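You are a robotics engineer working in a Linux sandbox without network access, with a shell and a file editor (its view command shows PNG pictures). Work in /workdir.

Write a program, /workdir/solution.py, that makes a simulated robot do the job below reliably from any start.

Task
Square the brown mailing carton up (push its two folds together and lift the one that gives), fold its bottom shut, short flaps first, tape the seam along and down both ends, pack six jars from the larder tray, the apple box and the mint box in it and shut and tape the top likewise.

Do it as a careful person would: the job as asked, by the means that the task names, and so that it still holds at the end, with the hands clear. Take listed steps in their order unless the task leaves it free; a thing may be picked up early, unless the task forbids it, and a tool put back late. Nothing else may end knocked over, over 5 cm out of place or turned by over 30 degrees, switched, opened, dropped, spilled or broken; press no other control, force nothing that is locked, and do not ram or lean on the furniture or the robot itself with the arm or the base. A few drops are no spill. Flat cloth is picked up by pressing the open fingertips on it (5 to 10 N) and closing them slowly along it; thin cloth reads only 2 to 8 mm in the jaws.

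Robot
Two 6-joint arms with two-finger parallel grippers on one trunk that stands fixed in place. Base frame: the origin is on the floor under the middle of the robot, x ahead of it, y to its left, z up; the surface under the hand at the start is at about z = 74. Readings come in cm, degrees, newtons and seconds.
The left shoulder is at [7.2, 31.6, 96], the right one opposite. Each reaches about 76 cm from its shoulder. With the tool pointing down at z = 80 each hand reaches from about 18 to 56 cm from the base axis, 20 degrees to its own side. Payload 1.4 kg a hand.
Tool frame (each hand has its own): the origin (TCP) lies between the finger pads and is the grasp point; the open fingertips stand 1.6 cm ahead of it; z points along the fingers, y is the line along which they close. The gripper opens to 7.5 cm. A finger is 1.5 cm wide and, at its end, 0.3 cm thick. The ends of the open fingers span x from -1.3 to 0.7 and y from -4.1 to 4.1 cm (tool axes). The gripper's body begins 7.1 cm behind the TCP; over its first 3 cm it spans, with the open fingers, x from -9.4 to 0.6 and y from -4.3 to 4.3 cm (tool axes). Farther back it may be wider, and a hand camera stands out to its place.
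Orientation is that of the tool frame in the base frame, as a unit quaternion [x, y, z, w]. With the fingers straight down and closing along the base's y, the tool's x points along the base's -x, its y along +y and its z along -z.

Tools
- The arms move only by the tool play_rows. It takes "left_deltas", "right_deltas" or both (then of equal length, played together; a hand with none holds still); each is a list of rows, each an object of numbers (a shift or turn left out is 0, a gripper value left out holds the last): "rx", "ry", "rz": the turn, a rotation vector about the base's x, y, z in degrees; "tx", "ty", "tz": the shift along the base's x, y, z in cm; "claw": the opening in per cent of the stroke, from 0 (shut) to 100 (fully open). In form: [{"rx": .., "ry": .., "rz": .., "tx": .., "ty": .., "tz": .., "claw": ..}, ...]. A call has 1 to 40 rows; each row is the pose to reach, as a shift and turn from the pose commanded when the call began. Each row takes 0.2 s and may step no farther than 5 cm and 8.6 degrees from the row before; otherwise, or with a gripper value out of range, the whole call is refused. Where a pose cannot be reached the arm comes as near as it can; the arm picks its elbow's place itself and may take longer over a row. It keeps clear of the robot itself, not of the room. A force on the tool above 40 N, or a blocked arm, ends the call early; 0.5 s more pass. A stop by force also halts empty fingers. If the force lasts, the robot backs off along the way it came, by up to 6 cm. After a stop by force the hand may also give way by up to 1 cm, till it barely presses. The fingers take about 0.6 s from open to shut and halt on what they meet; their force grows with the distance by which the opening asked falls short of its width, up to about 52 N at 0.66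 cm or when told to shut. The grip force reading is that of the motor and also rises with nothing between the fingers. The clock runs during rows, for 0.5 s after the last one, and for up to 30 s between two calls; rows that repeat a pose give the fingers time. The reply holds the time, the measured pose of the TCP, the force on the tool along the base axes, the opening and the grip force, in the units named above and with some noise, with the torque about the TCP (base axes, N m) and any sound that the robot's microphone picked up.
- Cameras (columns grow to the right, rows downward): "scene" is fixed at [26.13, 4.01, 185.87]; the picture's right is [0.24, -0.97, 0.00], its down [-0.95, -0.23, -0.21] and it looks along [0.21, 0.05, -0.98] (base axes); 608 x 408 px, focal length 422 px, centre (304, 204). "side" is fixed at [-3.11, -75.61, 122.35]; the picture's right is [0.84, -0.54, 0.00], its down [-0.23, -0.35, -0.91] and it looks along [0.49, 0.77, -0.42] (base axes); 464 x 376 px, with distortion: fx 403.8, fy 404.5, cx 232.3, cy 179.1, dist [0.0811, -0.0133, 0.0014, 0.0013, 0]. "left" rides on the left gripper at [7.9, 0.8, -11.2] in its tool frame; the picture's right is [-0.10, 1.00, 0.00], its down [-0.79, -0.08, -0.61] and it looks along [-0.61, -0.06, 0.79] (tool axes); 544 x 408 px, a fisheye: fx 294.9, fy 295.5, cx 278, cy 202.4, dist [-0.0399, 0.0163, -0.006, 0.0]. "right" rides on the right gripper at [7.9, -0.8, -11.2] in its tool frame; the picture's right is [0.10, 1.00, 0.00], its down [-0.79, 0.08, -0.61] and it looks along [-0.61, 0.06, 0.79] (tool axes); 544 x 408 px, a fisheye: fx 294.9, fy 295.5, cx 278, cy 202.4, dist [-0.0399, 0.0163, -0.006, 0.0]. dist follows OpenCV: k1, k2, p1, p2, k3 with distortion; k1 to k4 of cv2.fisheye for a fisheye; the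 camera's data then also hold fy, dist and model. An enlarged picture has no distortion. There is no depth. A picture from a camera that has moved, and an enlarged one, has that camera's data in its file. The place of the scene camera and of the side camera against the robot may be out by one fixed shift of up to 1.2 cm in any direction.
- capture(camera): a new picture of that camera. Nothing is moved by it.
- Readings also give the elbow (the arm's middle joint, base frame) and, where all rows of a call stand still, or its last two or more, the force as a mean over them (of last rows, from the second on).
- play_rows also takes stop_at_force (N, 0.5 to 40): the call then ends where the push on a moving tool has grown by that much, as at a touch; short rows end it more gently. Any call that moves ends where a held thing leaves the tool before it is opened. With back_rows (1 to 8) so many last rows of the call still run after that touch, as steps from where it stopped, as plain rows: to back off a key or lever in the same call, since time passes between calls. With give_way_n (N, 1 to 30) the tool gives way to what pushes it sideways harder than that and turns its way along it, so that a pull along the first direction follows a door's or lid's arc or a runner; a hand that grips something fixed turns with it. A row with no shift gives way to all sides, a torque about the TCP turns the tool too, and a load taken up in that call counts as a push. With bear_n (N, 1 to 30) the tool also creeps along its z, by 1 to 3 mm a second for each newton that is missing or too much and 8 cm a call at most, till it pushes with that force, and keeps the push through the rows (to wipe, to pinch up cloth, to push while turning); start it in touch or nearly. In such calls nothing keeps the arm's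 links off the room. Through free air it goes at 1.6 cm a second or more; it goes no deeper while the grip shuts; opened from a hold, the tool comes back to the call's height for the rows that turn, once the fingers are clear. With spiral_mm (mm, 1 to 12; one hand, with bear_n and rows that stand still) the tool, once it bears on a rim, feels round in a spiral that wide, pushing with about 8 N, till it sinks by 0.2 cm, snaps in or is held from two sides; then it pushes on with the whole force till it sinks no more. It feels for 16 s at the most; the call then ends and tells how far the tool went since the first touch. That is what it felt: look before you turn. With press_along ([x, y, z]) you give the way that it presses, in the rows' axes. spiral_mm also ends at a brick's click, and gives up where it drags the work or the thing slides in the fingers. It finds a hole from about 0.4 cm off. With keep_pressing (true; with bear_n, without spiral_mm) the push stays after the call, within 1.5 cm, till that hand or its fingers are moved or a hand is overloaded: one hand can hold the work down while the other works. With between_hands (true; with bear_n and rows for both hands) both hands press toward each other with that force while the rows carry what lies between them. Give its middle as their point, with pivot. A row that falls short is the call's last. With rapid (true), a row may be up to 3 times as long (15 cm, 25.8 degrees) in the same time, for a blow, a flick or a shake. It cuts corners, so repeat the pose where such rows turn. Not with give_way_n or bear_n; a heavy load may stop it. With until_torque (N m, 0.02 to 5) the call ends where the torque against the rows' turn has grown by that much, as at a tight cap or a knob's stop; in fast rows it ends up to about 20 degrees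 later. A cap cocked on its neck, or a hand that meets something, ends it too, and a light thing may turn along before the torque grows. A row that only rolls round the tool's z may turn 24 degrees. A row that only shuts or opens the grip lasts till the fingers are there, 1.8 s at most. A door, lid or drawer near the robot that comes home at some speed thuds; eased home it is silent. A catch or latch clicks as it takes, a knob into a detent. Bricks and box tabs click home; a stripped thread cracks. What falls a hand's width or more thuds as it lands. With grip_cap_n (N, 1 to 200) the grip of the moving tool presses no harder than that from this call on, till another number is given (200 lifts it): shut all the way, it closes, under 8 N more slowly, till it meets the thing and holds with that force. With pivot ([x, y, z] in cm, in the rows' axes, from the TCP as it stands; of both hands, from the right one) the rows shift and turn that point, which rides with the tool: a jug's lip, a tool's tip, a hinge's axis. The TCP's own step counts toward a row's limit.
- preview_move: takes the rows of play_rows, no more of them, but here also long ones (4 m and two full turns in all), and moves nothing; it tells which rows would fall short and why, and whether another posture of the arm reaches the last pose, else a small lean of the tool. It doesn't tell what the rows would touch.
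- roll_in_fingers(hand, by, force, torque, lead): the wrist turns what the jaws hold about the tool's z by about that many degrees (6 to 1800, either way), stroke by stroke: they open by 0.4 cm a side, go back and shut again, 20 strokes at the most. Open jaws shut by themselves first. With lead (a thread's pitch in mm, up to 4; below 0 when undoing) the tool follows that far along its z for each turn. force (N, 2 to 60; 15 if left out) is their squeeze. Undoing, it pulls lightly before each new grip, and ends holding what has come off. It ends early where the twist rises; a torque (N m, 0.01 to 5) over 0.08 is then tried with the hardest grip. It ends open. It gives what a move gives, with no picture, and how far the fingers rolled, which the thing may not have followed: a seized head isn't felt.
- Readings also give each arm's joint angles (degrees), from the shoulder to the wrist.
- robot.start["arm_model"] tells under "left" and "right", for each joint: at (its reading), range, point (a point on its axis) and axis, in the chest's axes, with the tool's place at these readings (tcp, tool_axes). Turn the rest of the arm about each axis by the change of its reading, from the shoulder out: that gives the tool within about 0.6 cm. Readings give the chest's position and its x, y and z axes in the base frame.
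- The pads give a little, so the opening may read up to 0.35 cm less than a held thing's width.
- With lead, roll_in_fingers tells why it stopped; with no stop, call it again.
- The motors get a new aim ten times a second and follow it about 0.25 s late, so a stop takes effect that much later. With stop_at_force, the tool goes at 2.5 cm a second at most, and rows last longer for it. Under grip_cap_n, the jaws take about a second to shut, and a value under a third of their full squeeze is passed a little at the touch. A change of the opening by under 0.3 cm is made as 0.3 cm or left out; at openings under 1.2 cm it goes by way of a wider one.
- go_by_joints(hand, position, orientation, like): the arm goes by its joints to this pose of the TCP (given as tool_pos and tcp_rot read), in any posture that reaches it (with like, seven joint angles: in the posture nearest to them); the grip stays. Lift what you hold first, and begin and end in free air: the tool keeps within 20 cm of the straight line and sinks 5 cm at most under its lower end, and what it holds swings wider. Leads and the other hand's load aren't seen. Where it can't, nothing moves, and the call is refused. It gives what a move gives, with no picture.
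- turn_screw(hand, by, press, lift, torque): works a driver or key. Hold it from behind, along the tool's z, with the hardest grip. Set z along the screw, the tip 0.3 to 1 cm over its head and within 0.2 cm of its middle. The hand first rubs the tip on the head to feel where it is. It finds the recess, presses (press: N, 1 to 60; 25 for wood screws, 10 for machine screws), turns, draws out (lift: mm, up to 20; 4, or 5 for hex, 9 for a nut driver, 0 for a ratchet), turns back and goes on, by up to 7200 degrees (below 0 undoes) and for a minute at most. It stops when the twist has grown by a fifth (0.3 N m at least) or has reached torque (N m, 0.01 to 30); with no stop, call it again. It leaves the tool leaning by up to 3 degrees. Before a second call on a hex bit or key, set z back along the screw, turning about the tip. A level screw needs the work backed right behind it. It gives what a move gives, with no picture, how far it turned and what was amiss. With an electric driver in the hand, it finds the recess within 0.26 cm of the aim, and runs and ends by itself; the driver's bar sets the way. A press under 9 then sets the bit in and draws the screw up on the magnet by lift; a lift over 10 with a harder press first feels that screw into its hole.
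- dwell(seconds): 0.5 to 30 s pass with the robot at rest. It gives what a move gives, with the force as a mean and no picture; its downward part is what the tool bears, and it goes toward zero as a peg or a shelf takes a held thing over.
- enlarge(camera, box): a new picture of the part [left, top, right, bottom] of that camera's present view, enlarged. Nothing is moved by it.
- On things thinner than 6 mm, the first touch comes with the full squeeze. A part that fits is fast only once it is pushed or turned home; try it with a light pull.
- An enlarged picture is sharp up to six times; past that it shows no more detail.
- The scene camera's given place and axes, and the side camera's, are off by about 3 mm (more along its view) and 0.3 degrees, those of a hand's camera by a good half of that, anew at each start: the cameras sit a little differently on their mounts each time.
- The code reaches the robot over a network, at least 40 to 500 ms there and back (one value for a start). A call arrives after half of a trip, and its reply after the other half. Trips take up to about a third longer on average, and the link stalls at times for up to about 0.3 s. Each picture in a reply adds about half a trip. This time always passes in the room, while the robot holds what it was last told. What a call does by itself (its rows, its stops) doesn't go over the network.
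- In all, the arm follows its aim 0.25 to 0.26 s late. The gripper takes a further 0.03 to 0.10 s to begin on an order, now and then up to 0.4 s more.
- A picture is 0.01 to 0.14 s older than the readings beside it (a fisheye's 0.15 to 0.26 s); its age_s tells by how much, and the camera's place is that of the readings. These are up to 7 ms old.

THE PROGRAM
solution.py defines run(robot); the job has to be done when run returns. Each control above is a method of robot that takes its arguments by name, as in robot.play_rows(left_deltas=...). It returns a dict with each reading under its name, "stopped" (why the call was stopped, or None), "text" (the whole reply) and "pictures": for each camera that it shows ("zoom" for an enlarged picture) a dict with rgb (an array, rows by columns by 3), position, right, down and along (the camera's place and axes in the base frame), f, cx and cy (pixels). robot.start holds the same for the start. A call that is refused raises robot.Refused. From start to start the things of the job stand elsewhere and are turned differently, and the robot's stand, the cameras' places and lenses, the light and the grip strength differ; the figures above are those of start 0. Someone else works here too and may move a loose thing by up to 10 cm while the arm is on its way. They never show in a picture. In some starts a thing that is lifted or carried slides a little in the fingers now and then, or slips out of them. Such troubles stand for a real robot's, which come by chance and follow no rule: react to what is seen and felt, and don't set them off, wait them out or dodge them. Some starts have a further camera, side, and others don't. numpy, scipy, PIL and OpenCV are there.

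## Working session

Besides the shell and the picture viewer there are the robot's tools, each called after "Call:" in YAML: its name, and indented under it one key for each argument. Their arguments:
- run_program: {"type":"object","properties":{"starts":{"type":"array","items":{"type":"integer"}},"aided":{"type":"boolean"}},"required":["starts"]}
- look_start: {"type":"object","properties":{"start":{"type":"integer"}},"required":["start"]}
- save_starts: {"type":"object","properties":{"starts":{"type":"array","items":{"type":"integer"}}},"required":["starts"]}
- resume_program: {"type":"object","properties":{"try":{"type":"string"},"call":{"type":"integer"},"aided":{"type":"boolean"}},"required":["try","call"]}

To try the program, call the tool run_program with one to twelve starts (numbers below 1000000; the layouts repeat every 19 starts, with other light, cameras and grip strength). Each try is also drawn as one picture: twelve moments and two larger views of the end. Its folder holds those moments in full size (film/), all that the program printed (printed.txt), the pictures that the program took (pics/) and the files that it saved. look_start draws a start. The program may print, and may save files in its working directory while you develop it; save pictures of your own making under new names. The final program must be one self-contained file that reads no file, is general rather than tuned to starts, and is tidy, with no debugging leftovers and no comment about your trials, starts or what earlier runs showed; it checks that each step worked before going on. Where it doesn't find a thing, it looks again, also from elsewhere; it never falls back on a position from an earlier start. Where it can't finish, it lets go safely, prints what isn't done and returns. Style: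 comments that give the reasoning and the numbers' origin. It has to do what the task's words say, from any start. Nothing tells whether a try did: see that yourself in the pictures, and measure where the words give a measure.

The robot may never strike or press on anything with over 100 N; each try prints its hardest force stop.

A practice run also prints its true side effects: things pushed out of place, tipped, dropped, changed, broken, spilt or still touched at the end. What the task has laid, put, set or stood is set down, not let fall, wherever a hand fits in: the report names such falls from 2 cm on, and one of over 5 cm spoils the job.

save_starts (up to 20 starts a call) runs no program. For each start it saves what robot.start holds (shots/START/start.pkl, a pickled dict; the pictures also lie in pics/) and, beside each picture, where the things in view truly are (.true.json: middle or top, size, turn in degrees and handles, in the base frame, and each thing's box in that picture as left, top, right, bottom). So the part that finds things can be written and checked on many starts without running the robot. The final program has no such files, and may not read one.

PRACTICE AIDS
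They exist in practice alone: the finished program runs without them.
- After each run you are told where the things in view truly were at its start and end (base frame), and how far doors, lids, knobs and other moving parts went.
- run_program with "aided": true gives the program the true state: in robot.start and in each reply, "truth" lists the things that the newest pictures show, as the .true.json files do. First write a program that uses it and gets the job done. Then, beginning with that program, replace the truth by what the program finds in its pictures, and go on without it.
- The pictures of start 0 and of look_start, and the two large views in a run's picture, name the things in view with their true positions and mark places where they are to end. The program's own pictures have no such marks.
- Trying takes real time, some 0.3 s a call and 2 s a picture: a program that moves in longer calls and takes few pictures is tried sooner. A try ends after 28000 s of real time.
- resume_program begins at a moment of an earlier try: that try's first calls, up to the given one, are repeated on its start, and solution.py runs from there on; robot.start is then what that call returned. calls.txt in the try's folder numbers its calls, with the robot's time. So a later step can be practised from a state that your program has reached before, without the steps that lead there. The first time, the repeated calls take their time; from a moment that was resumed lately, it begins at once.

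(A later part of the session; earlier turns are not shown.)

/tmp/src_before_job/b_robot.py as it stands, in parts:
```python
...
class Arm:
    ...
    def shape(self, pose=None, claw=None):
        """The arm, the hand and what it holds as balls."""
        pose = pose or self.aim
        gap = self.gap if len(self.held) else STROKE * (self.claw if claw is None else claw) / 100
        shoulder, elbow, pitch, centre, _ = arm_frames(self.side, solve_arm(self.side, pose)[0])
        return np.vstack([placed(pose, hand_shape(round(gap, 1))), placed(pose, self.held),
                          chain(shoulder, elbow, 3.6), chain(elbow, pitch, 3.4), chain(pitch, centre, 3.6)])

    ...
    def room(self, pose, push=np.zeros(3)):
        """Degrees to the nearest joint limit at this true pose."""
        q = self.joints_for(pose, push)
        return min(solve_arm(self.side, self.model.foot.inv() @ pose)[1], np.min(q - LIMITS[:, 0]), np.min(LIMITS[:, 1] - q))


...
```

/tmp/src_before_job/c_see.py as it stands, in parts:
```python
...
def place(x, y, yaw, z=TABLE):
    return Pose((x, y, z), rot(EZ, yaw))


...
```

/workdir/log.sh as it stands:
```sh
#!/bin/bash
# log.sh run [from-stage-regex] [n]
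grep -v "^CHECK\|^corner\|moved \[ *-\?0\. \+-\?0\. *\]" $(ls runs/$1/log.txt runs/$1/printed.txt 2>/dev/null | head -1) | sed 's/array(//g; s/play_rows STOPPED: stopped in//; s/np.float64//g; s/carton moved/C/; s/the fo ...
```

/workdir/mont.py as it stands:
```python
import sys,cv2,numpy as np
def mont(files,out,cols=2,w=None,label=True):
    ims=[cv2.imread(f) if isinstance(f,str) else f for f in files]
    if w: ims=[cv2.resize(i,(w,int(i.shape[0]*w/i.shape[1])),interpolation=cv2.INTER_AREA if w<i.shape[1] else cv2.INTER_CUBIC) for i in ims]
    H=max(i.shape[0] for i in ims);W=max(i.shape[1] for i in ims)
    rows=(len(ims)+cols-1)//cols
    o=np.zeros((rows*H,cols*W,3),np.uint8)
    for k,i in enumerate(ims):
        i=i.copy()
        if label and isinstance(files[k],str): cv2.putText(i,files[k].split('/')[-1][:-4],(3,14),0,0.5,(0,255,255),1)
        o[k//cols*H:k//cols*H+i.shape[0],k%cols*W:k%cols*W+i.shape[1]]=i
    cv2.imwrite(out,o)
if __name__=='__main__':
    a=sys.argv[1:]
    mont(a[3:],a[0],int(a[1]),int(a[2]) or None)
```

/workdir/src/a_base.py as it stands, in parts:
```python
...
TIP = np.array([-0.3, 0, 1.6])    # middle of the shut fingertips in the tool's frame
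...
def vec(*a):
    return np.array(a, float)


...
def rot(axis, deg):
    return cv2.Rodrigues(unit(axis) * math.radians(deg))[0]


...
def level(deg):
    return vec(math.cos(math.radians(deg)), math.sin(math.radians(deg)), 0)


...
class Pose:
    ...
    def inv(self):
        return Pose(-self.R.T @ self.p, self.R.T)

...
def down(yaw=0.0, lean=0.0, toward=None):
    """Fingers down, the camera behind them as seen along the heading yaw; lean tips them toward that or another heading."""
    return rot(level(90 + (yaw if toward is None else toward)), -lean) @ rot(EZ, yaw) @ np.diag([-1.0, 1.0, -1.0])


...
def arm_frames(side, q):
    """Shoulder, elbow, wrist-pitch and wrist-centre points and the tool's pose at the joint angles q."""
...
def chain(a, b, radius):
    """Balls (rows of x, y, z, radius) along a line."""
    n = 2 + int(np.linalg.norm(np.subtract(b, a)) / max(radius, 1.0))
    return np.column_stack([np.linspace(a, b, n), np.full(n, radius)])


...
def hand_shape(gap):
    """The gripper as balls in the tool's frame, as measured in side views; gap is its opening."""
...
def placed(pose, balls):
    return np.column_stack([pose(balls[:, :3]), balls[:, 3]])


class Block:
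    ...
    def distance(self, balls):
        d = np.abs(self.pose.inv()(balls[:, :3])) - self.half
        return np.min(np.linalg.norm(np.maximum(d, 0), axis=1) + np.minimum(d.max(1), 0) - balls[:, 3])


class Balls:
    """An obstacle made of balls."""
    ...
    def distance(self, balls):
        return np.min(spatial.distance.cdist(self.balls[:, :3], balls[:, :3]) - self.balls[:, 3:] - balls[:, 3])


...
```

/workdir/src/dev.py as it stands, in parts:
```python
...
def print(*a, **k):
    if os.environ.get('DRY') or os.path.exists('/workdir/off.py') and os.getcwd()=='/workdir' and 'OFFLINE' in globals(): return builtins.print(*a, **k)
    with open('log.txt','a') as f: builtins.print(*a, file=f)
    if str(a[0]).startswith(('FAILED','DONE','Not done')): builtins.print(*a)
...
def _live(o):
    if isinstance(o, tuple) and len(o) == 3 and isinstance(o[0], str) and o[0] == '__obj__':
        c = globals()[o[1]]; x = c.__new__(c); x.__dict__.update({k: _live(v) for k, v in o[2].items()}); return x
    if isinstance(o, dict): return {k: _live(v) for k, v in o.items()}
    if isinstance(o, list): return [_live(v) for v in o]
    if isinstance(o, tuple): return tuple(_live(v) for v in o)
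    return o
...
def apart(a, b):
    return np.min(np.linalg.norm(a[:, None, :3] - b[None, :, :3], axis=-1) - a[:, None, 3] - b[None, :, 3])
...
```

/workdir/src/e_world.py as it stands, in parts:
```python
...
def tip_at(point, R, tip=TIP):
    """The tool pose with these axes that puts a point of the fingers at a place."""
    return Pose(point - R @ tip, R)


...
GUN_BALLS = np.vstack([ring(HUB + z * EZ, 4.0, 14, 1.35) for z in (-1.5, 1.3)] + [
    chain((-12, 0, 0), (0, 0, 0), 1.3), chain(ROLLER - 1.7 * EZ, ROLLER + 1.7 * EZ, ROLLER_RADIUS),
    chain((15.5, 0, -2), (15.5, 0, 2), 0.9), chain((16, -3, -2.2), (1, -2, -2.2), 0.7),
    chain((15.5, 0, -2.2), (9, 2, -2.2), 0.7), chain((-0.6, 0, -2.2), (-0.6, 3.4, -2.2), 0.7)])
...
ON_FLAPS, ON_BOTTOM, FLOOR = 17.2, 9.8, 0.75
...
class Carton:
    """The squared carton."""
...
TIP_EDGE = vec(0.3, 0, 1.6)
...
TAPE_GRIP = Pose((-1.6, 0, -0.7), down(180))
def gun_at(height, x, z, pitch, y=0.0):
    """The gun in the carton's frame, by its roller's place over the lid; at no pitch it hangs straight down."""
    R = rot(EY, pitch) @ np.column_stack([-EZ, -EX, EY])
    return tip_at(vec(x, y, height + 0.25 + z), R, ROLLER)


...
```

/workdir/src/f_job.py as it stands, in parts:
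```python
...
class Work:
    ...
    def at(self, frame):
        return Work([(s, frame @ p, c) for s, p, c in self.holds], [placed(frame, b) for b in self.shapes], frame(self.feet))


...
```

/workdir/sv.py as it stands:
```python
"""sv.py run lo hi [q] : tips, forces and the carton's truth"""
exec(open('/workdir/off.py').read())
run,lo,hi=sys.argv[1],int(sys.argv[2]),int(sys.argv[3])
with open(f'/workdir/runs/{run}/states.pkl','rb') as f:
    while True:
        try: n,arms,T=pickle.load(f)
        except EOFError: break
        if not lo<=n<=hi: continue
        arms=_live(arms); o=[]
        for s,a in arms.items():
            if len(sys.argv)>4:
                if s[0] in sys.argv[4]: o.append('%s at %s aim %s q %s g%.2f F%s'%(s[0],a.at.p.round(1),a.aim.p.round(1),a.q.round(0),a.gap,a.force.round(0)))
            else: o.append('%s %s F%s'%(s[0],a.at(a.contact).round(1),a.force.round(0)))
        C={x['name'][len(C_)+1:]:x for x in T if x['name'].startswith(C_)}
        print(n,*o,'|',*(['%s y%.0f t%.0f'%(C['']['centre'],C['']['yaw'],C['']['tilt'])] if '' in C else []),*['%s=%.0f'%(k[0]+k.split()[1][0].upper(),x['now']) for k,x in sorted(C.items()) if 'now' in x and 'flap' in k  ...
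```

View /workdir/runs/058_start24/film.png

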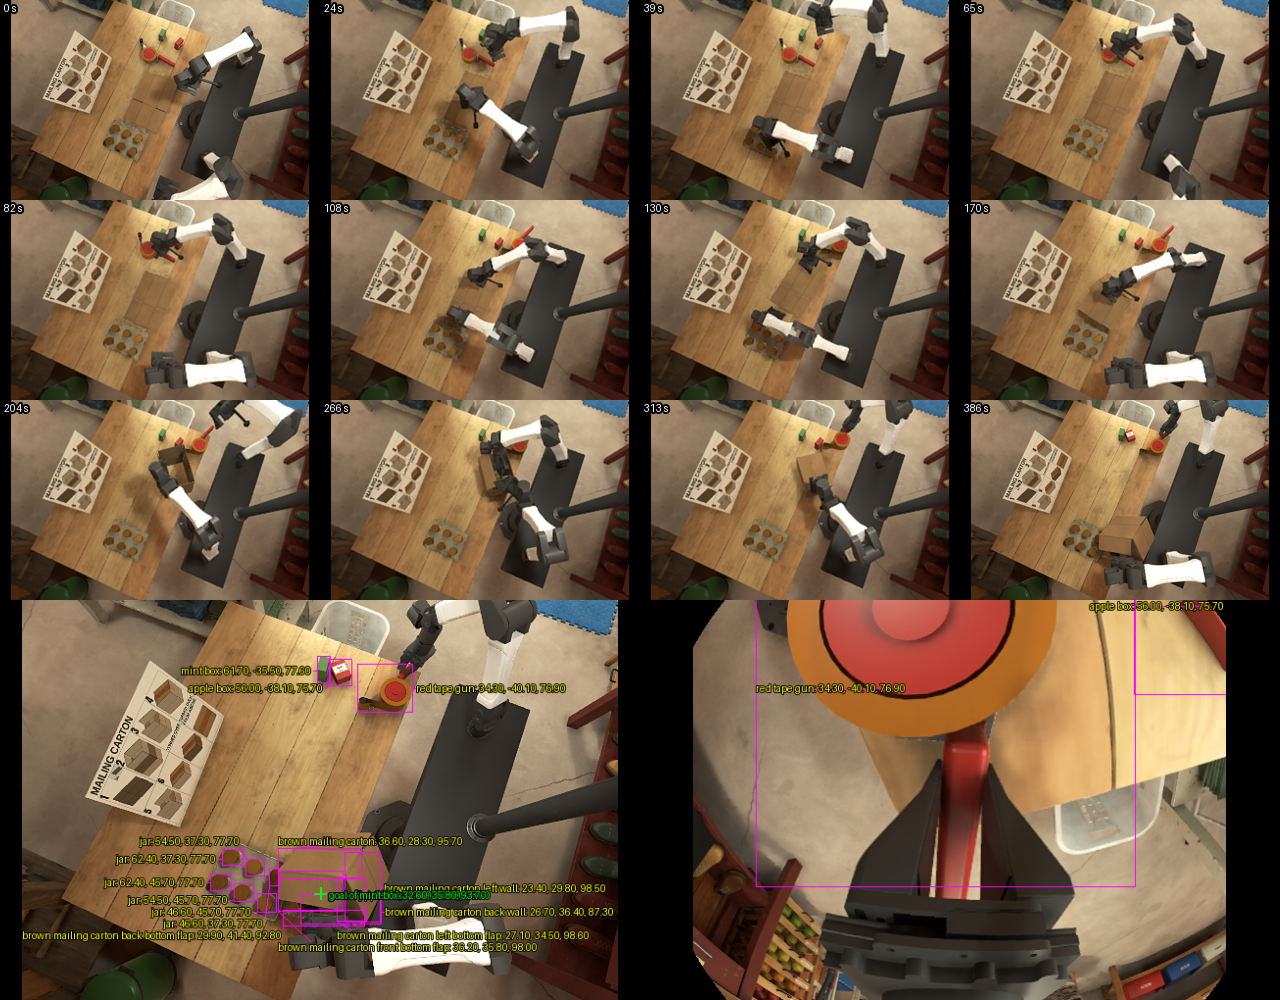

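```bash
cd /workdir && ./log.sh 058_start24 "===== 6" 60; python3 sv.py 058_start24 151 166 r | cut -c1-330; ls runs/058_start24/film; python3 - <<'E'
exec(open('/workdir/off.py').read())
with open('/workdir/runs/058_start24/states.pkl','rb') as f:
    while True:
        try: n,arms,T=pickle.load(f)
        except EOFError: break
        if 150<=n<=170:
            a=_live(arms)['right']; g=[x for x in T if x['name']=='red tape gun']
            if g: print(n,g[0]['centre'],g[0]['yaw'],g[0].get('tilt'),'in tool',a.at.inv()(g[0]['centre']).round(1),a.gap,a.grip)
E
```

```text
===== 6 tape call 150 t 300
[152] 306s search gun fisheye ('moved', [0.21, 0.06])) ('err', [-0.42, -0.24,  0.  ]), 0.9)
[157] 313s C [-0.   0.7  0. ] -0.6 at [42.5 -7.1] 127 flaps [90, None, 90, 90] skew -2 fit 0.4
[159] 320s C [0. 0. 0.] -0.1 at [42.5 -7.1] 127 flaps [90, None, 90, 90] skew -2 fit 0.4
[160] 322s roller [-13.24   0.21  -5.23]
[161] 324s roller [-6.83  2.04 -5.  ]
[162] 326s roller [-6.4   1.97 -1.03]
[163] 330s roller [-10.02  -0.02   1.63]
[164] 331s roller [-8.97  2.69 -1.97]
[165] 334s roller [-1.95  3.16 -2.22]
[170] 347s roller [ 8.76  3.04 -1.8 ]
[171] 351s roller [9.88 1.15 1.13]
[172] 352s roller [10.75  1.08  0.84]
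[173] 353s roller [11.65  0.86  0.16]
[174] 354s roller [12.19  0.79 -0.19]
[175] 356s roller [ 7.05 -0.23 -2.05]
[176] 358s roller [ 7.22 -0.2  -1.74]
[177] 360s roller [ 7.2  -0.35 -3.04]
[178] 361s roller [ 7.49 -0.44 -4.33]
[179] 363s roller [ 7.52 -0.48 -5.05]
[180] 365s roller [ 9.52  0.12 -4.25]
[183] 374s roller [-6.13 -2.3   5.84]
  [185]  row 5 (right hand): changed by as much as was asked; the 
FAILED tape something is in the way of the gun
[187] T : C [36.6, 28.3, 95.7] yaw 17 tilt 124; backB=41; backW=90; frontB=51; leftB=87; leftW=90; red tape gun [34.3, -40.1, 76.9] yaw 69 tilt 1
151 r at [ 33.7 -45.5  83. ] aim [ 33.5 -45.5  83.2] q [-36.  22. 115.  45.  93.  74.] g5.18 F[ 1. -0. -0.] | [35.9, -12.2, 86.4] y-51 t90 bB=90 fB=90 lB=90
152 r at [ 33.7 -45.5  83. ] aim [ 33.5 -45.5  83.2] q [-36.  22. 115.  45.  93.  74.] g5.18 F[ 1. -0. -0.] | [35.9, -12.2, 86.4] y-51 t90 bB=90 fB=90 lB=90
153 r at [ 33.9 -45.6  79.8] aim [ 33.7 -45.4  79.7] q [-36.  26. 117.  38.  93.  74.] g5.18 F[-0.  0.  1.] | [35.9, -12.2, 86.4] y-51 t90 bB=90 fB=90 lB=90
154 r at [ 33.8 -45.5  76.3] aim [ 33.7 -45.4  76.2] q [-36.  32. 119.  31.  93.  74.] g5.18 F[-0.  0. -0.] | [35.9, -12.2, 86.4] y-51 t90 bB=90 fB=90 lB=90
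155 r at [ 33.7 -45.4  76.2] aim [ 33.7 -45.4  76.2] q [-36.  32. 119.  31.  93.  74.] g2.20 F[-0.  0.  2.] | [35.9, -12.2, 86.4] y-51 t90 bB=90 fB=90 lB=90
156 r at [ 33.7 -45.3  83. ] aim [ 33.7 -45.4  83.2] q [-36.  22. 114.  45.  92.  74.] g2.20 F[-0.  1. -5.] | [35.8, -12.2, 86.4] y-51 t90 bB=90 fB=90 lB=90
157 r at [ 33.7 -45.3  83. ] aim [ 33.7 -45.4  83.2] q [-36.  22. 114.  45.  92.  74.] g2.20 F[-0.  1. -5.] | [35.8, -12.2, 86.4] y-51 t90 bB=90 fB=90 lB=90
158 r at [ 59.1 -28.3 105.9] aim [ 59.2 -28.3 106. ] q [-12.  22. 107. -38.  42.  17.] g2.20 F[-2.  1. -4.] | [35.8, -12.2, 86.4] y-51 t90 bB=90 fB=90 lB=90
159 r at [ 59.1 -28.3 105.9] aim [ 59.2 -28.3 106. ] q [-12.  22. 107. -38.  42.  17.] g2.20 F[-2.  1. -4.] | [35.8, -12.2, 86.4] y-51 t90 bB=90 fB=90 lB=90
160 r at [ 55.1 -22.7 103.3] aim [ 55.  -22.8 103.6] q [ -5.  14. 123. -46.  50.  12.] g2.20 F[ 1. -0. -4.] | [35.8, -12.2, 86.4] y-51 t90 bB=90 fB=90 lB=90
161 r at [ 52.7 -20.  101.9] aim [ 54.4 -22.  103.6] q [ -3.  13. 125. -43.  46.  20.] g2.20 F[ 1.  0. -5.] | [35.5, -12.4, 86.4] y-51 t90 bB=90 fB=90 lB=90
162 r at [ 51.2 -18.1 107. ] aim [ 53.2 -20.3 108.4] q [  0.   4. 122. -32.  49.  13.] g2.20 F[ 0. -0. -5.] | [35.5, -12.5, 86.4] y-51 t90 bB=90 fB=90 lB=90
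163 r at [ 51.4 -17.6 111.1] aim [ 51.2 -17.6 111.2] q [  5.  -2. 122. -29.  59.   2.] g2.20 F[ 1. -0. -4.] | [35.5, -12.5, 86.4] y-51 t90 bB=90 fB=90 lB=90
164 r at [ 50.6 -17.8 107.1] aim [ 51.2 -17.6 110.7] q [  5.  -2. 124. -24.  60.   0.] g2.20 F[-0.  0. -3.] | [35.5, -12.5, 86.4] y-51 t90 bB=90 fB=90 lB=90
165 r at [ 45.2 -10.9 107.2] aim [ 45.9 -10.6 110.9] q [ 20. -11. 131. -22.  74.  -3.] g2.20 F[-0. -0. -4.] | [35.4, -12.5, 86.4] y-51 t90 bB=90 fB=90 lB=90
166 r at [ 45.2 -10.9 107.1] aim [ 45.9 -10.6 110.9] q [ 20. -11. 131. -22.  74.  -3.] g2.20 F[-0.  1. -3.] | [35.4, -12.6, 86.4] y-51 t90 bB=53 fB=68 lB=89
00_0s.png
01_24s.png
02_39s.png
03_65s.png
04_82s.png
05_108s.png
06_130s.png
07_170s.png
08_204s.png
09_266s.png
10_313s.png
11_386s.png
151 [33.3, -41.5, 76.9] 70.0 0 in tool [ 3.7 -1.7  6.1] 5.18 0.1
152 [33.3, -41.5, 76.9] 70.0 0 in tool [ 3.7 -1.7  6.1] 5.18 0.1
153 [33.3, -41.5, 76.9] 70.0 0 in tool [ 3.6 -1.9  2.8] 5.18 0.0
154 [33.3, -41.5, 76.9] 70.0 0 in tool [ 3.6 -1.8 -0.6] 5.18 0.0
155 [33.3, -41.5, 76.9] 70.0 0 in tool [ 3.5 -1.7 -0.7] 2.2 55.4
156 [33.3, -41.5, 83.7] 70.0 0 in tool [ 3.5 -1.7 -0.7] 2.2 56.0
157 [33.4, -41.5, 83.7] 70.0 0 in tool [ 3.5 -1.6 -0.7] 2.2 56.0
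158 [63.0, -26.4, 102.7] 61.0 121 in tool [ 2.8 -1.7  4.2] 2.2 55.8
159 [63.0, -26.5, 102.6] 61.0 121 in tool [ 2.9 -1.8  4.2] 2.2 55.8
160 [59.1, -21.3, 100.1] 55.0 121 in tool [ 2.8 -1.9  4.1] 2.2 55.8
161 [56.1, -17.9, 98.4] 75.0 117 in tool [ 2.8 -1.9  4.1] 2.2 55.8
162 [54.9, -16.2, 103.6] 67.0 119 in tool [ 2.8 -1.9  4.1] 2.2 55.8
163 [55.6, -16.5, 108.2] 39.0 122 in tool [ 2.8 -1.8  4. ] 2.2 55.7
164 [54.6, -16.9, 103.8] 43.0 116 in tool [ 2.7 -1.8  4.1] 2.2 55.5
165 [49.3, -10.0, 104.0] 33.0 115 in tool [ 2.7 -1.7  4.2] 2.2 56.5
166 [49.3, -10.0, 104.0] 33.0 115 in tool [ 2.7 -1.7  4.2] 2.2 56.0
167 [48.9, -9.8, 103.5] 35.0 114 in tool [ 2.7 -1.6  4.2] 2.2 55.5
168 [48.9, -9.8, 103.5] 35.0 114 in tool [ 2.7 -1.6  4.2] 2.2 56.0
169 [48.9, -9.8, 103.5] 35.0 114 in tool [ 2.7 -1.6  4.2] 2.2 56.1
170 [37.4, 6.0, 104.3] -14.0 109 in tool [ 2.7 -1.8  4.1] 2.2 55.7
```

```bash
cd /workdir && for r in 055_start19 055_start28 057_start19 058_start2 058_start25 058_start28 058_start39; do echo "== $r"; cat runs/$r/log.txt runs/$r/printed.txt 2>/dev/null | grep -E "roller|heard" | sed 's/ *\[\([0-9]*\)\] | heard: /\1:/; s/.*s roller//' | tr -d '\n' | sed 's/  */ /g' | cut -c1-900; echo; done; cat runs/058_start39/printed.txt | cut -c1-300 | head -20
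```

```text
== 055_start19
 [-13.4 -0.14 -4.78]149:rip [-12.32 0.05 -5.02]150:rip [-11.99 0.05 -0.78] [-10.18 -0.24 1.98]152:rip [-10.11 0.32 0.88]153:rip, rip [-3.01 0.05 0.83]158:rip, rip, rip [10.06 0.23 0.84] [13.39 -0.24 -1.01]160:rip [12.05 0.27 -0.65]161:rip [12.02 0.22 -4.92] [12.05 0.3 -4.99]163:snap [12.34 0.1 -4.82] [16.26 -0.34 -4.7 ] [-6.26 0.14 6.04]276:thud

== 055_start28
 [-13.41 -0.23 -4.73]160:rip [-12.47 -0. -4.68]161:rip [-11.92 -0.02 -0.73] [-10.24 -0.2 2.38] [-10.08 0.12 1.53]164:rip [-10.19 0.29 1.13]165:rip, rip [-2.94 0.31 1.16]170:rip, rip, rip [9.8 0.35 1.02] [11.68 1.38 -0.01] [14.25 -1.42 -0.63] [13.37 -0.3 -1.25]174:rip [11.33 0.65 -1.06]175:rip [11.34 0.4 -3.84]176:rip [11.36 0.24 -3.92]177:snap [11.09 0.32 -3.74] [16. -0.45 -3.8 ] [-6.54 -0.32 7.32]

== 057_start19
 [-13.67 -0.12 -4.75]382:rip [-12.04 0.16 -4.86]383:rip, rip [-11.35 -0.17 -0.11] [-10.38 -0.3 2.14] [-10.11 0.83 0.52]386:rip [-3.05 0.62 0.47]391:rip, rip, rip [10.12 0.74 0.35] [13.22 -0.09 -0.68] [9.57 1.12 0.43]394:snap [6.11 2.08 0.36] [5.53 1.64 0.28] [4.94 0.9 0.14]397:rip [ 4.88 -0.02 -0.02]398:rip [16.18 -0.28 -4.71]401:snap [-6.32 -0.23 6.44]

== 058_start2
 [-13.44 0.03 -4.8 ]178:rip [-12.48 0.27 -4.95]179:rip [-12.08 0.16 -0.85] [-10.18 -0.19 1.96]181:rip [-10.06 0.41 1.06]182:rip, rip [-3.04 0.2 1.06]187:rip, rip, rip [10.05 0.12 1.05] [13.39 -0.01 -1.37]189:rip [11.99 0.57 -1.37]190:rip [11.96 0.48 -5.19] [11.95 0.47 -5.13]192:snap [12.3 0.24 -4.91] [16.06 -0.1 -4.86] [-6.14 -0.01 6.15]

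== 058_start25
 [-13.28 -0.17 -4.77]148:rip [-12.32 0.02 -5.07]149:rip [-11.76 0.08 -0.89] [-10.05 -0.09 1.91]151:rip [-9.82 0.53 0.54]152:rip, rip [-2.96 0.41 0.53]157:rip, rip, rip [10.13 0.53 0.59] [13.57 -0.36 -1.22] [13.15 0.07 -1.52]160:rip [12.15 0.63 -1.33]161:rip [12.1 0.58 -5.06] [12.16 0.54 -5.18]163:snap [12.51 0.25 -5.01] [16.27 0.07 -4.82] [-5.87 0.06 6.48]

== 058_start28
 [-13.56 0.01 -4.73]160:rip [-12.19 0.14 -4.96]161:rip [-11.76 0.21 -0.77] [-10.35 -0.21 2.13]163:rip [-10.12 0.18 1.1 ]164:rip [-3.21 0.08 1.12]169:rip, rip, rip [9.93 0.3 1.06] [13.06 -0.06 -1.12]171:rip [12.13 0.33 -1.11]172:rip [12.18 0.24 -5.02] [12.19 0.26 -4.92]174:snap [12.47 0.11 -4.88] [15.96 -0.14 -4.94] [-6.27 -0.15 6.3 ]

== 058_start39
 [-13.54 -0.17 -4.87] [-12.46 0.06 -5.02]157:rip [-12.04 0.03 -0.94] [-10.16 -0.19 1.98]159:rip [-10.07 -0.01 1.28] [-3.26 -0.17 1.28]165:snap [9.62 0.25 1.06] [13.28 -0.17 -1.31] [12.32 0.24 -1.46] [12.36 0.33 -5.42] [12.33 0.21 -5.19] [12.49 0.03 -5.09] [12.89 -0.3 -4.73] [16.09 -0.06 -5.1 ] [-6.33 -0.22 6.09]

FAILED tape the tape does not hold the flaps
```

```bash
cd /workdir && python3 mont.py v.png 3 520 runs/058_start39/see182_carton.png runs/058_start25/s00__scene.png runs/058_start2/s00__scene.png runs/058_start28/s00__scene.png runs/058_start39/see154_carton.png runs/058_start39/s01__side.png; cat off.py
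```

```text
import glob,pickle
OFFLINE=1
for f in sorted(glob.glob('/workdir/src/[a-z]_*.py'))+['/workdir/src/dev.py']: exec(open(f).read())
np.set_printoptions(precision=2, suppress=True, linewidth=200)
def mkview(d):
    v=View.__new__(View); v.__dict__.update(d); v.pose=Pose(*d['pose']); return v
def save(name, v):
    cv2.imwrite(name, cv2.cvtColor(v.rgb if isinstance(v, View) else v, cv2.COLOR_RGB2BGR))
def loadpic(path):
    import json
    d=json.load(open(path+'.json')); d['rgb']=cv2.cvtColor(cv2.imread(path+'.png'),cv2.COLOR_BGR2RGB); return View(d)
def ortho(v,z,x0,x1,y0,y1,res):
    X,Y=np.meshgrid(np.arange(x1,x0,-res),np.arange(y1,y0,-res),indexing='ij')
    P=np.stack([X,Y,np.full_like(X,z)],-1)
    px=v.pixel(P).astype(np.float32)
    ok=(((P-v.pose.p)@v.pose.R)[...,2]>1)&(px[...,0]>=0)&(px[...,1]>=0)&(px[...,0]<v.rgb.shape[1]-1)&(px[...,1]<v.rgb.shape[0]-1)
    return cv2.remap(v.rgb,px[...,0],px[...,1],cv2.INTER_LINEAR)*ok[...,None].astype(np.uint8),ok
def mkbench(d):
    b=BenchMap.__new__(BenchMap); b.__dict__.update(d); b.pose=Pose(*d['pose']); b.points=grid(Pose((0,0,TABLE)),b.XS,b.YS,b.RES); return b
def benches():
    import json
    for f in sorted(glob.glob('/workdir/runs/005*/data.pkl'))+sorted(glob.glob('/workdir/runs/004*/data.pkl')):
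        s=int(f.split('start')[1].split('/')[0]); D=pickle.load(open(f,'rb'))
        b=mkbench(D['map']) if 'map' in D else BenchMap([mkview(t) for t in D['tiles']])
        yield s,b,json.load(open(f'/workdir/shots/{s%19}/pics/000_scene.true.json'))['things']
```

View /workdir/v.png

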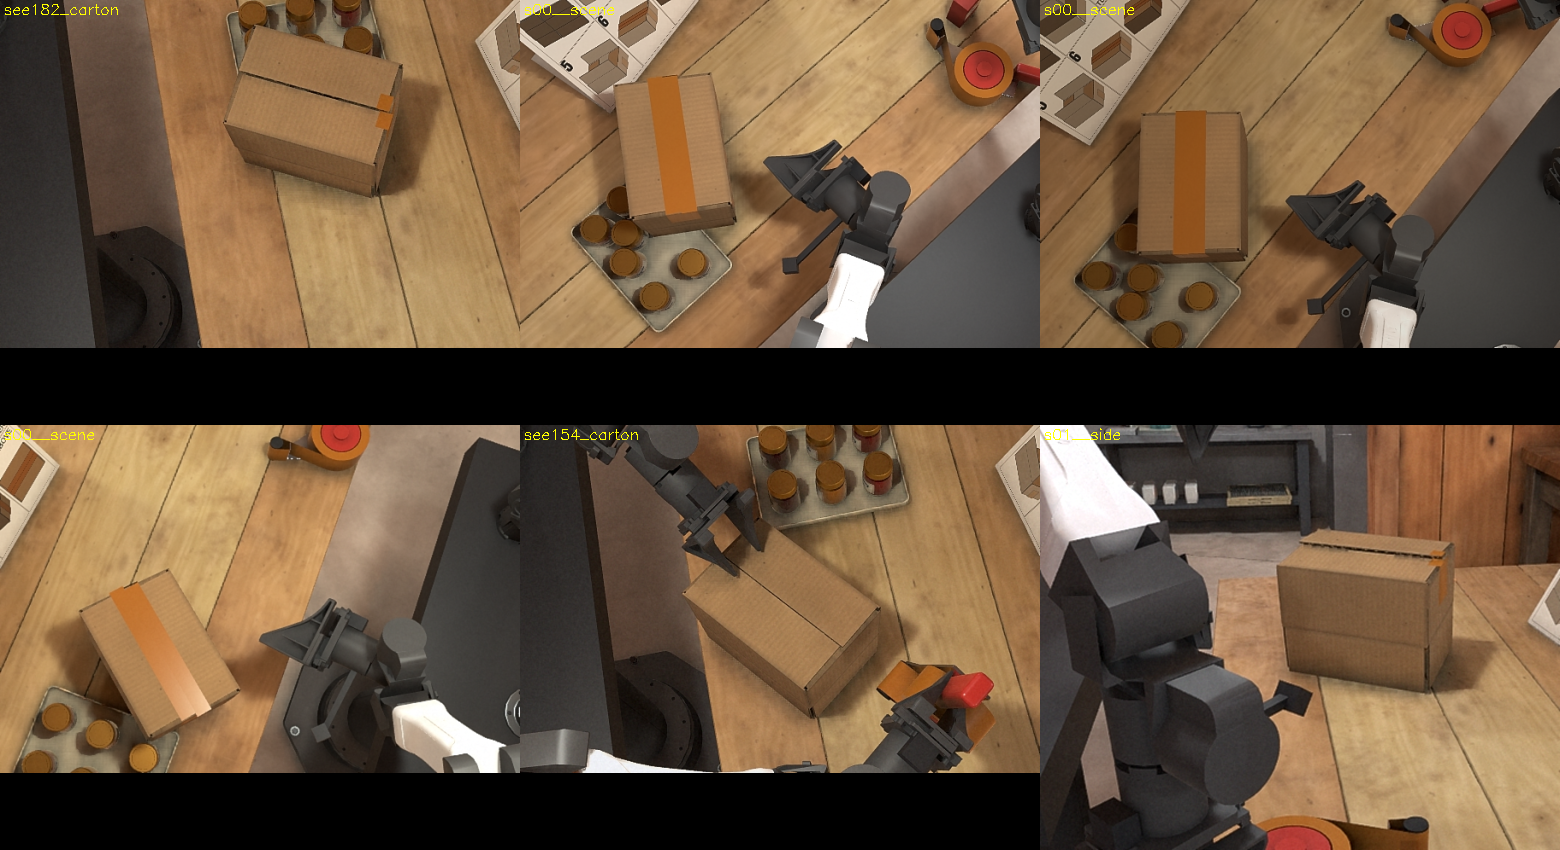

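```bash
cd /workdir
cat > k.py <<'E'
exec(open('/workdir/off.py').read())
class R: pass
job=_live(pickle.load(open('/workdir/runs/058_start39/ck_5.pkl','rb'))[1]); rig=job.rig; rig.left,rig.right=rig.arms['left'],rig.arms['right']
for frame,height in ((place(43,-7,127),ON_FLAPS),(place(40,-2,122),ON_BOTTOM)):
    guns = [frame @ gun_at(height, *s) for s in ((8, 1.2, 25), (10, 1.2, 36), (12.5, 1.2, 46), (12.55, -5, 50), (12.55, -5, 36))]
    swept = Balls(np.vstack([b for g in guns for b in (placed(g, GUN_BALLS), rig.right.shape(g @ TAPE_GRIP, 30))]))
    C=Carton(frame,height,(90,90,90,90)); out=[]
    for x,y in ((9,-6),(7,-6),(9.5,-6.5),(5,-6)):
      for lean in (40,50,55,60,65):
        for to in (100,110,120,130,140,150,160):
            for dy in (-45,-30,-15,0,15,30,45,180):
                Rr=rot(level(to+90),-lean)@down(to+dy)
                h=frame@tip_at(vec(x,y,height+.25),Rr,TIP_EDGE)
                b=rig.left.shape(h,0)
                out.append((min(swept.distance(b)-.6,rig.left.room(h)/4),x,y,lean,to,dy,round(swept.distance(b),1),round(rig.left.room(h)),round(abs(Rr[2,1]),2)))
    out.sort(reverse=True)
    for o in [o for o in out if o[-1]<.3][:10]: print(np.round(o,1))
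    print([np.round(o,1) for o in out if o[1:6]==(9,-6,50,140,45)])
E
python3 k.py
```

```text
[  3.    9.5  -6.5  65.  130.  180.    3.6  23.    0. ]
[  2.9   9.5  -6.5  60.  130.  180.    3.5  28.    0. ]
[  2.9   9.5  -6.5  60.  140.  180.    3.5  12.    0. ]
[  2.9   9.5  -6.5  55.  130.  180.    3.5  30.    0. ]
[  2.9   9.5  -6.5  55.  140.  180.    3.5  13.    0. ]
[  2.9   9.5  -6.5  50.  130.  180.    3.5  29.    0. ]
[  2.9   9.5  -6.5  50.  140.  180.    3.5  13.    0. ]
[  2.6   9.5  -6.5  65.  140.  180.    3.5  10.    0. ]
[  2.5   9.   -6.   65.  130.  180.    3.1  23.    0. ]
[  2.5   9.   -6.   60.  130.  180.    3.1  28.    0. ]
[array([  0.6,   9. ,  -6. ,  50. , 140. ,  45. ,   1.2,  41. ,   0.5])]
[  2.7   9.5  -6.5  65.  140.    0.    3.3  23.    0. ]
[  2.7   9.5  -6.5  60.  140.   15.    3.3  28.    0.2]
[  2.4   9.5  -6.5  40.  140.  180.    3.   28.    0. ]
[  2.3   9.   -6.   65.  140.   15.    2.9  23.    0.2]
[  2.3   9.   -6.   60.  140.   15.    2.9  28.    0.2]
[  2.3   9.   -6.   65.  140.    0.    2.9  23.    0. ]
[  2.2   9.5  -6.5  55.  140.   15.    2.8  33.    0.2]
[  2.2   9.5  -6.5  65.  140.   15.    2.8  23.    0.2]
[  2.1   9.5  -6.5  60.  140.    0.    2.7  28.    0. ]
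[  2.1   9.   -6.   40.  140.  180.    2.7  26.    0. ]
[array([  1.7,   9. ,  -6. ,  50. , 140. ,  45. ,   2.3,  38. ,   0.5])]
```

```bash
cd /workdir && cat > k.py <<'E'
exec(open('/workdir/off.py').read())
job=_live(pickle.load(open('/workdir/runs/058_start39/ck_5.pkl','rb'))[1]); rig=job.rig; rig.left,rig.right=rig.arms['left'],rig.arms['right']
for frame,height in ((place(43,-7,127),ON_FLAPS),(place(40,-5,122),ON_FLAPS),(place(40,-2,122),ON_BOTTOM)):
    guns = [frame @ gun_at(height, *s) for s in ((8, 1.2, 25), (10, 1.2, 36), (12.5, 1.2, 46), (12.55, -5, 50), (12.55, -5, 36))]
    swept = Balls(np.vstack([b for g in guns for b in (placed(g, GUN_BALLS), rig.right.shape(g @ TAPE_GRIP, 30))]))
    C=Carton(frame,height,(90,90,90,90)); out=[]
    for x,y in ((9.3,-6.3),):
      for lean in (25,30,35,40,50,55,60,65):
        for to in (100,110,120,130,140,150,160):
            for dy in (-45,-30,-15,0,15,30,45,135,150,165,180,195,210):
                Rr=rot(level(to+90),-lean)@down(to+dy)
                h=frame@tip_at(vec(x,y,height+.25),Rr,TIP_EDGE if dy<90 else vec(-.5,0,1.6))
                b=rig.left.shape(h,0); far=b[np.linalg.norm(b[:,:3]-h(TIP),axis=1)>2.5]
                out.append((min(swept.distance(b)-.6,rig.left.room(h)/4,C.distance(far)*4),lean,to,dy,round(swept.distance(b),1),round(rig.left.room(h)),C.distance(far),round(abs(Rr[2,1]),2)))
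    out.sort(reverse=True)
    for o in [o for o in out if o[-1]<.45 and o[3]<90][:5]+[o for o in out if o[-1]<.45 and o[3]>90][:4]: print(np.round(o,1))
    print()
E
python3 k.py
```

```text
[  1.9  65.  130.   15.    2.5  23.    1.3   0.2]
[  1.8  65.  130.  -15.    2.4  19.    1.1   0.2]
[  1.8  65.  130.    0.    2.4  23.    1.2   0. ]
[  1.7  65.  140.   15.    2.3  26.    1.2   0.2]
[  1.7  60.  140.   30.    2.3  31.    1.3   0.4]
[  1.8  50.  130.  150.    2.7  30.    0.5   0.4]
[  1.8  50.  120.  165.    2.5  13.    0.4   0.2]
[  1.7  40.  130.  195.    2.3   9.    0.4   0.2]
[  1.7  60.  120.  150.    2.3   7.    0.5   0.4]

[ -0.2  65.  130.  -15.    0.4   2.    1.1   0.2]
[ -0.2  65.  140.   15.    0.4  23.    1.2   0.2]
[ -0.3  65.  140.    0.    0.3  24.    1.2   0. ]
[ -0.4  60.  140.   15.    0.2  29.    1.4   0.2]
[ -0.5  65.  130.    0.    0.1  18.    1.2   0. ]
[  0.6  55.  140.  150.    1.2  33.    0.2   0.4]
[  0.4  50.  140.  150.    1.   38.    0.3   0.4]
[  0.4  60.  130.  165.    1.   22.    0.1   0.2]
[  0.4  60.  140.  150.    1.3  28.    0.1   0.4]

[  2.6  65.  140.    0.    3.2  23.    1.2   0. ]
[  2.5  60.  140.   15.    3.1  28.    1.4   0.2]
[  2.2  65.  140.   15.    2.8  23.    1.2   0.2]
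[  2.2  55.  140.   30.    2.8  33.    1.5   0.4]
[  2.1  55.  140.   15.    2.7  33.    1.5   0.2]
[  2.2  35.  140.  195.    2.9   9.    0.6   0.2]
[  1.7  30.  130.  195.    2.3  19.    0.8   0.1]
[  1.7  35.  130.  195.    2.3  21.    0.6   0.2]
[  1.7  40.  130.  210.    2.4   8.    0.4   0.3]
```

```bash
cd /workdir && grep -h "" runs/058_start39/calls.txt | sed -n 118,136p | cut -c1-150; cat > k.py <<'E'
exec(open('/workdir/off.py').read())
with open('/workdir/runs/058_start39/states.pkl','rb') as f:
    while True:
        try: n,arms,T=pickle.load(f)
        except EOFError: break
        if 118<=n<=145:
            A=_live(arms); r,l=A['right'],A['left']
            sh,el,pi,ce,_=arm_frames('right',r.q); fore=chain(el,pi,3.4)
            lb=l.shape(l.at); rb=r.shape(r.at); hand=placed(r.at,hand_shape(0.0))
            print(n,'q',r.q.round(0),'fore-left %.1f'%apart(fore,lb),'all %.1f'%apart(rb,lb),'fore-own camera %.1f'%apart(fore,placed(r.at,chain((8.5,-1,-12.6),(8.5,1,-12.6),1.6))),'el',el.round(0),'pi',pi.round(0),'F',r.force.round(0))
E
python3 k.py; ls runs/058_start39/film
```

```text
118 221.7 s enlarge
119 222.9 s play_rows
120 225.2 s play_rows
121 229.7 s play_rows
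122 229.9 s enlarge
123 231.8 s play_rows
124 233.3 s play_rows
125 236.1 s play_rows
126 238.0 s play_rows
127 239.2 s play_rows
128 239.4 s enlarge
129 243.1 s play_rows
130 246.9 s play_rows
131 247.1 s enlarge
132 248.6 s play_rows
133 249.9 s play_rows
134 251.5 s play_rows
135 253.0 s play_rows
136 255.3 s play_rows
118 q [26. 32. 68. 76. 59. 79.] fore-left 46.7 all 37.9 fore-own camera 7.9 el [ 20. -23. 118.] pi [ 43. -12. 120.] F [-4. -0. -1.]
119 q [20. 30. 79. 75. 55. 69.] fore-left 49.0 all 41.9 fore-own camera 7.0 el [ 20. -25. 119.] pi [ 44. -16. 117.] F [1. 0. 1.]
120 q [21. 38. 80. 72. 57. 70.] fore-left 48.8 all 42.1 fore-own camera 7.3 el [ 23. -24. 117.] pi [ 46. -15. 110.] F [-1.  1.  4.]
121 q [21. 38. 80. 72. 57. 70.] fore-left 12.5 all 2.1 fore-own camera 7.3 el [ 23. -24. 117.] pi [ 46. -15. 110.] F [-1.  1.  5.]
122 q [21. 38. 80. 72. 57. 70.] fore-left 12.5 all 2.1 fore-own camera 7.3 el [ 23. -24. 117.] pi [ 46. -15. 110.] F [-1.  1.  5.]
123 q [21. 38. 80. 72. 57. 70.] fore-left 13.6 all 3.1 fore-own camera 7.3 el [ 23. -24. 117.] pi [ 46. -15. 110.] F [-0. -1.  5.]
124 q [21. 38. 80. 72. 57. 70.] fore-left 13.9 all 3.3 fore-own camera 7.3 el [ 23. -24. 117.] pi [ 46. -15. 110.] F [-1. -1.  6.]
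125 q [21. 38. 80. 73. 57. 70.] fore-left 13.8 all 3.2 fore-own camera 7.3 el [ 23. -24. 117.] pi [ 46. -15. 111.] F [0. 0. 2.]
126 q [21. 38. 81. 72. 57. 70.] fore-left 13.8 all 3.6 fore-own camera 7.3 el [ 23. -24. 117.] pi [ 46. -15. 110.] F [-0. -2.  2.]
127 q [21. 38. 80. 72. 58. 70.] fore-left 14.0 all 4.0 fore-own camera 7.4 el [ 23. -23. 117.] pi [ 46. -15. 110.] F [-4. -1.  4.]
128 q [21. 38. 80. 72. 58. 70.] fore-left 14.0 all 4.0 fore-own camera 7.4 el [ 23. -23. 117.] pi [ 46. -15. 110.] F [-4. -1.  4.]
129 q [21. 28. 81. 72. 55. 71.] fore-left 17.8 all 2.3 fore-own camera 7.2 el [ 19. -25. 119.] pi [ 43. -16. 117.] F [ 1.  1. -0.]
130 q [28. 21. 78. 55. 86. -8.] fore-left 19.2 all 8.4 fore-own camera 10.6 el [ 16. -25. 121.] pi [ 38. -13. 123.] F [4. 2. 2.]
131 q [28. 21. 78. 55. 86. -8.] fore-left 19.2 all 8.4 fore-own camera 10.6 el [ 16. -25. 121.] pi [ 38. -13. 123.] F [4. 2. 2.]
132 q [29. 31. 73. 55. 86. -8.] fore-left 15.0 all 6.6 fore-own camera 10.4 el [ 19. -22. 119.] pi [ 41. -10. 119.] F [-3. -2. -1.]
133 q [30. 31. 77. 53. 87. -8.] fore-left 13.7 all 6.5 fore-own camera 10.5 el [ 19. -22. 119.] pi [ 41. -10. 117.] F [-0. -1. 23.]
134 q [30. 31. 77. 53. 87. -8.] fore-left 13.0 all 7.8 fore-own camera 10.5 el [ 19. -22. 119.] pi [ 41. -10. 117.] F [-1. -1. 21.]
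135 q [30. 31. 77. 53. 87. -8.] fore-left 18.1 all 16.0 fore-own camera 10.5 el [ 19. -22. 119.] pi [ 41. -10. 117.] F [-1. -1. 23.]
136 q [30. 31. 77. 53. 87. -8.] fore-left 7.4 all 5.5 fore-own camera 10.5 el [ 19. -22. 119.] pi [ 41. -10. 117.] F [-2. -2. 22.]
137 q [30. 31. 77. 53. 87. -8.] fore-left 6.9 all 5.3 fore-own camera 10.5 el [ 19. -22. 119.] pi [ 41. -10. 117.] F [-2. -2. 22.]
138 q [30. 31. 77. 53. 87. -8.] fore-left 9.3 all 4.8 fore-own camera 10.5 el [ 19. -22. 119.] pi [ 41. -10. 117.] F [-1. -1. 23.]
139 q [30. 31. 77. 53. 87. -8.] fore-left 10.0 all 4.8 fore-own camera 10.5 el [ 19. -22. 119.] pi [ 41. -10. 117.] F [-2. -0. 22.]
140 q [30. 31. 77. 51. 86. -8.] fore-left 13.4 all 5.0 fore-own camera 10.8 el [ 20. -22. 119.] pi [ 41. -10. 117.] F [-0.  1. 19.]
141 q [30. 31. 77. 51. 86. -8.] fore-left 13.4 all 5.0 fore-own camera 10.8 el [ 20. -22. 119.] pi [ 41. -10. 117.] F [-0.  1. 19.]
142 q [30. 31. 77. 50. 86. -8.] fore-left 12.1 all 4.8 fore-own camera 10.8 el [ 20. -22. 119.] pi [ 41. -10. 117.] F [-0. -1. 19.]
143 q [30. 31. 77. 50. 87. -8.] fore-left 12.9 all 5.2 fore-own camera 10.8 el [ 20. -22. 119.] pi [ 41. -10. 117.] F [-0.  1. 17.]
144 q [30. 35. 61. 63. 87. -8.] fore-left 16.0 all 5.9 fore-own camera 9.1 el [ 21. -22. 118.] pi [ 43.  -9. 121.] F [-4. -2. -2.]
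145 q [30. 35. 61. 63. 87. -8.] fore-left 16.1 all 5.9 fore-own camera 9.1 el [ 21. -22. 118.] pi [ 43.  -9. 121.] F [-1. -1. -0.]
00_0s.png
01_19s.png
02_37s.png
03_62s.png
04_78s.png
05_104s.png
06_123s.png
07_156s.png
08_189s.png
09_247s.png
10_292s.png
11_354s.png
```

```bash
cd /workdir && python3 mont.py v.png 2 700 runs/058_start39/see122_carton.png runs/058_start39/see128_carton.png runs/058_start2/see14[0-9]_carton.png; ls runs/058_start2/see1[345]*.png; grep -rn "leant" runs/*/calls.txt runs/*/*.txt | head
```

```text
runs/058_start2/see131_carton.png
runs/058_start2/see135_carton.png
runs/058_start2/see137_carton.png
runs/058_start2/see141_carton.png
runs/058_start2/see145_carton.png
runs/058_start2/see150_carton.png
runs/058_start2/see153_carton.png
runs/058_start2/see159_carton.png
runs/055_start19/printed.txt:31:  [120] | the right forearm leant on something, up to 5 N
runs/055_start28/printed.txt:58:  [171] | the left forearm leant on something, up to 28 N
runs/058_start25/log.txt:53:  [158] | the left forearm leant on something, up to 14 N
runs/058_start28/log.txt:33:  [129] | the right forearm leant on something, up to 4 N
runs/058_start28/log.txt:57:  [170] | the left forearm leant on something, up to 12 N
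runs/058_start39/log.txt:34:  [125] | the right forearm leant on something, up to 6 N
```

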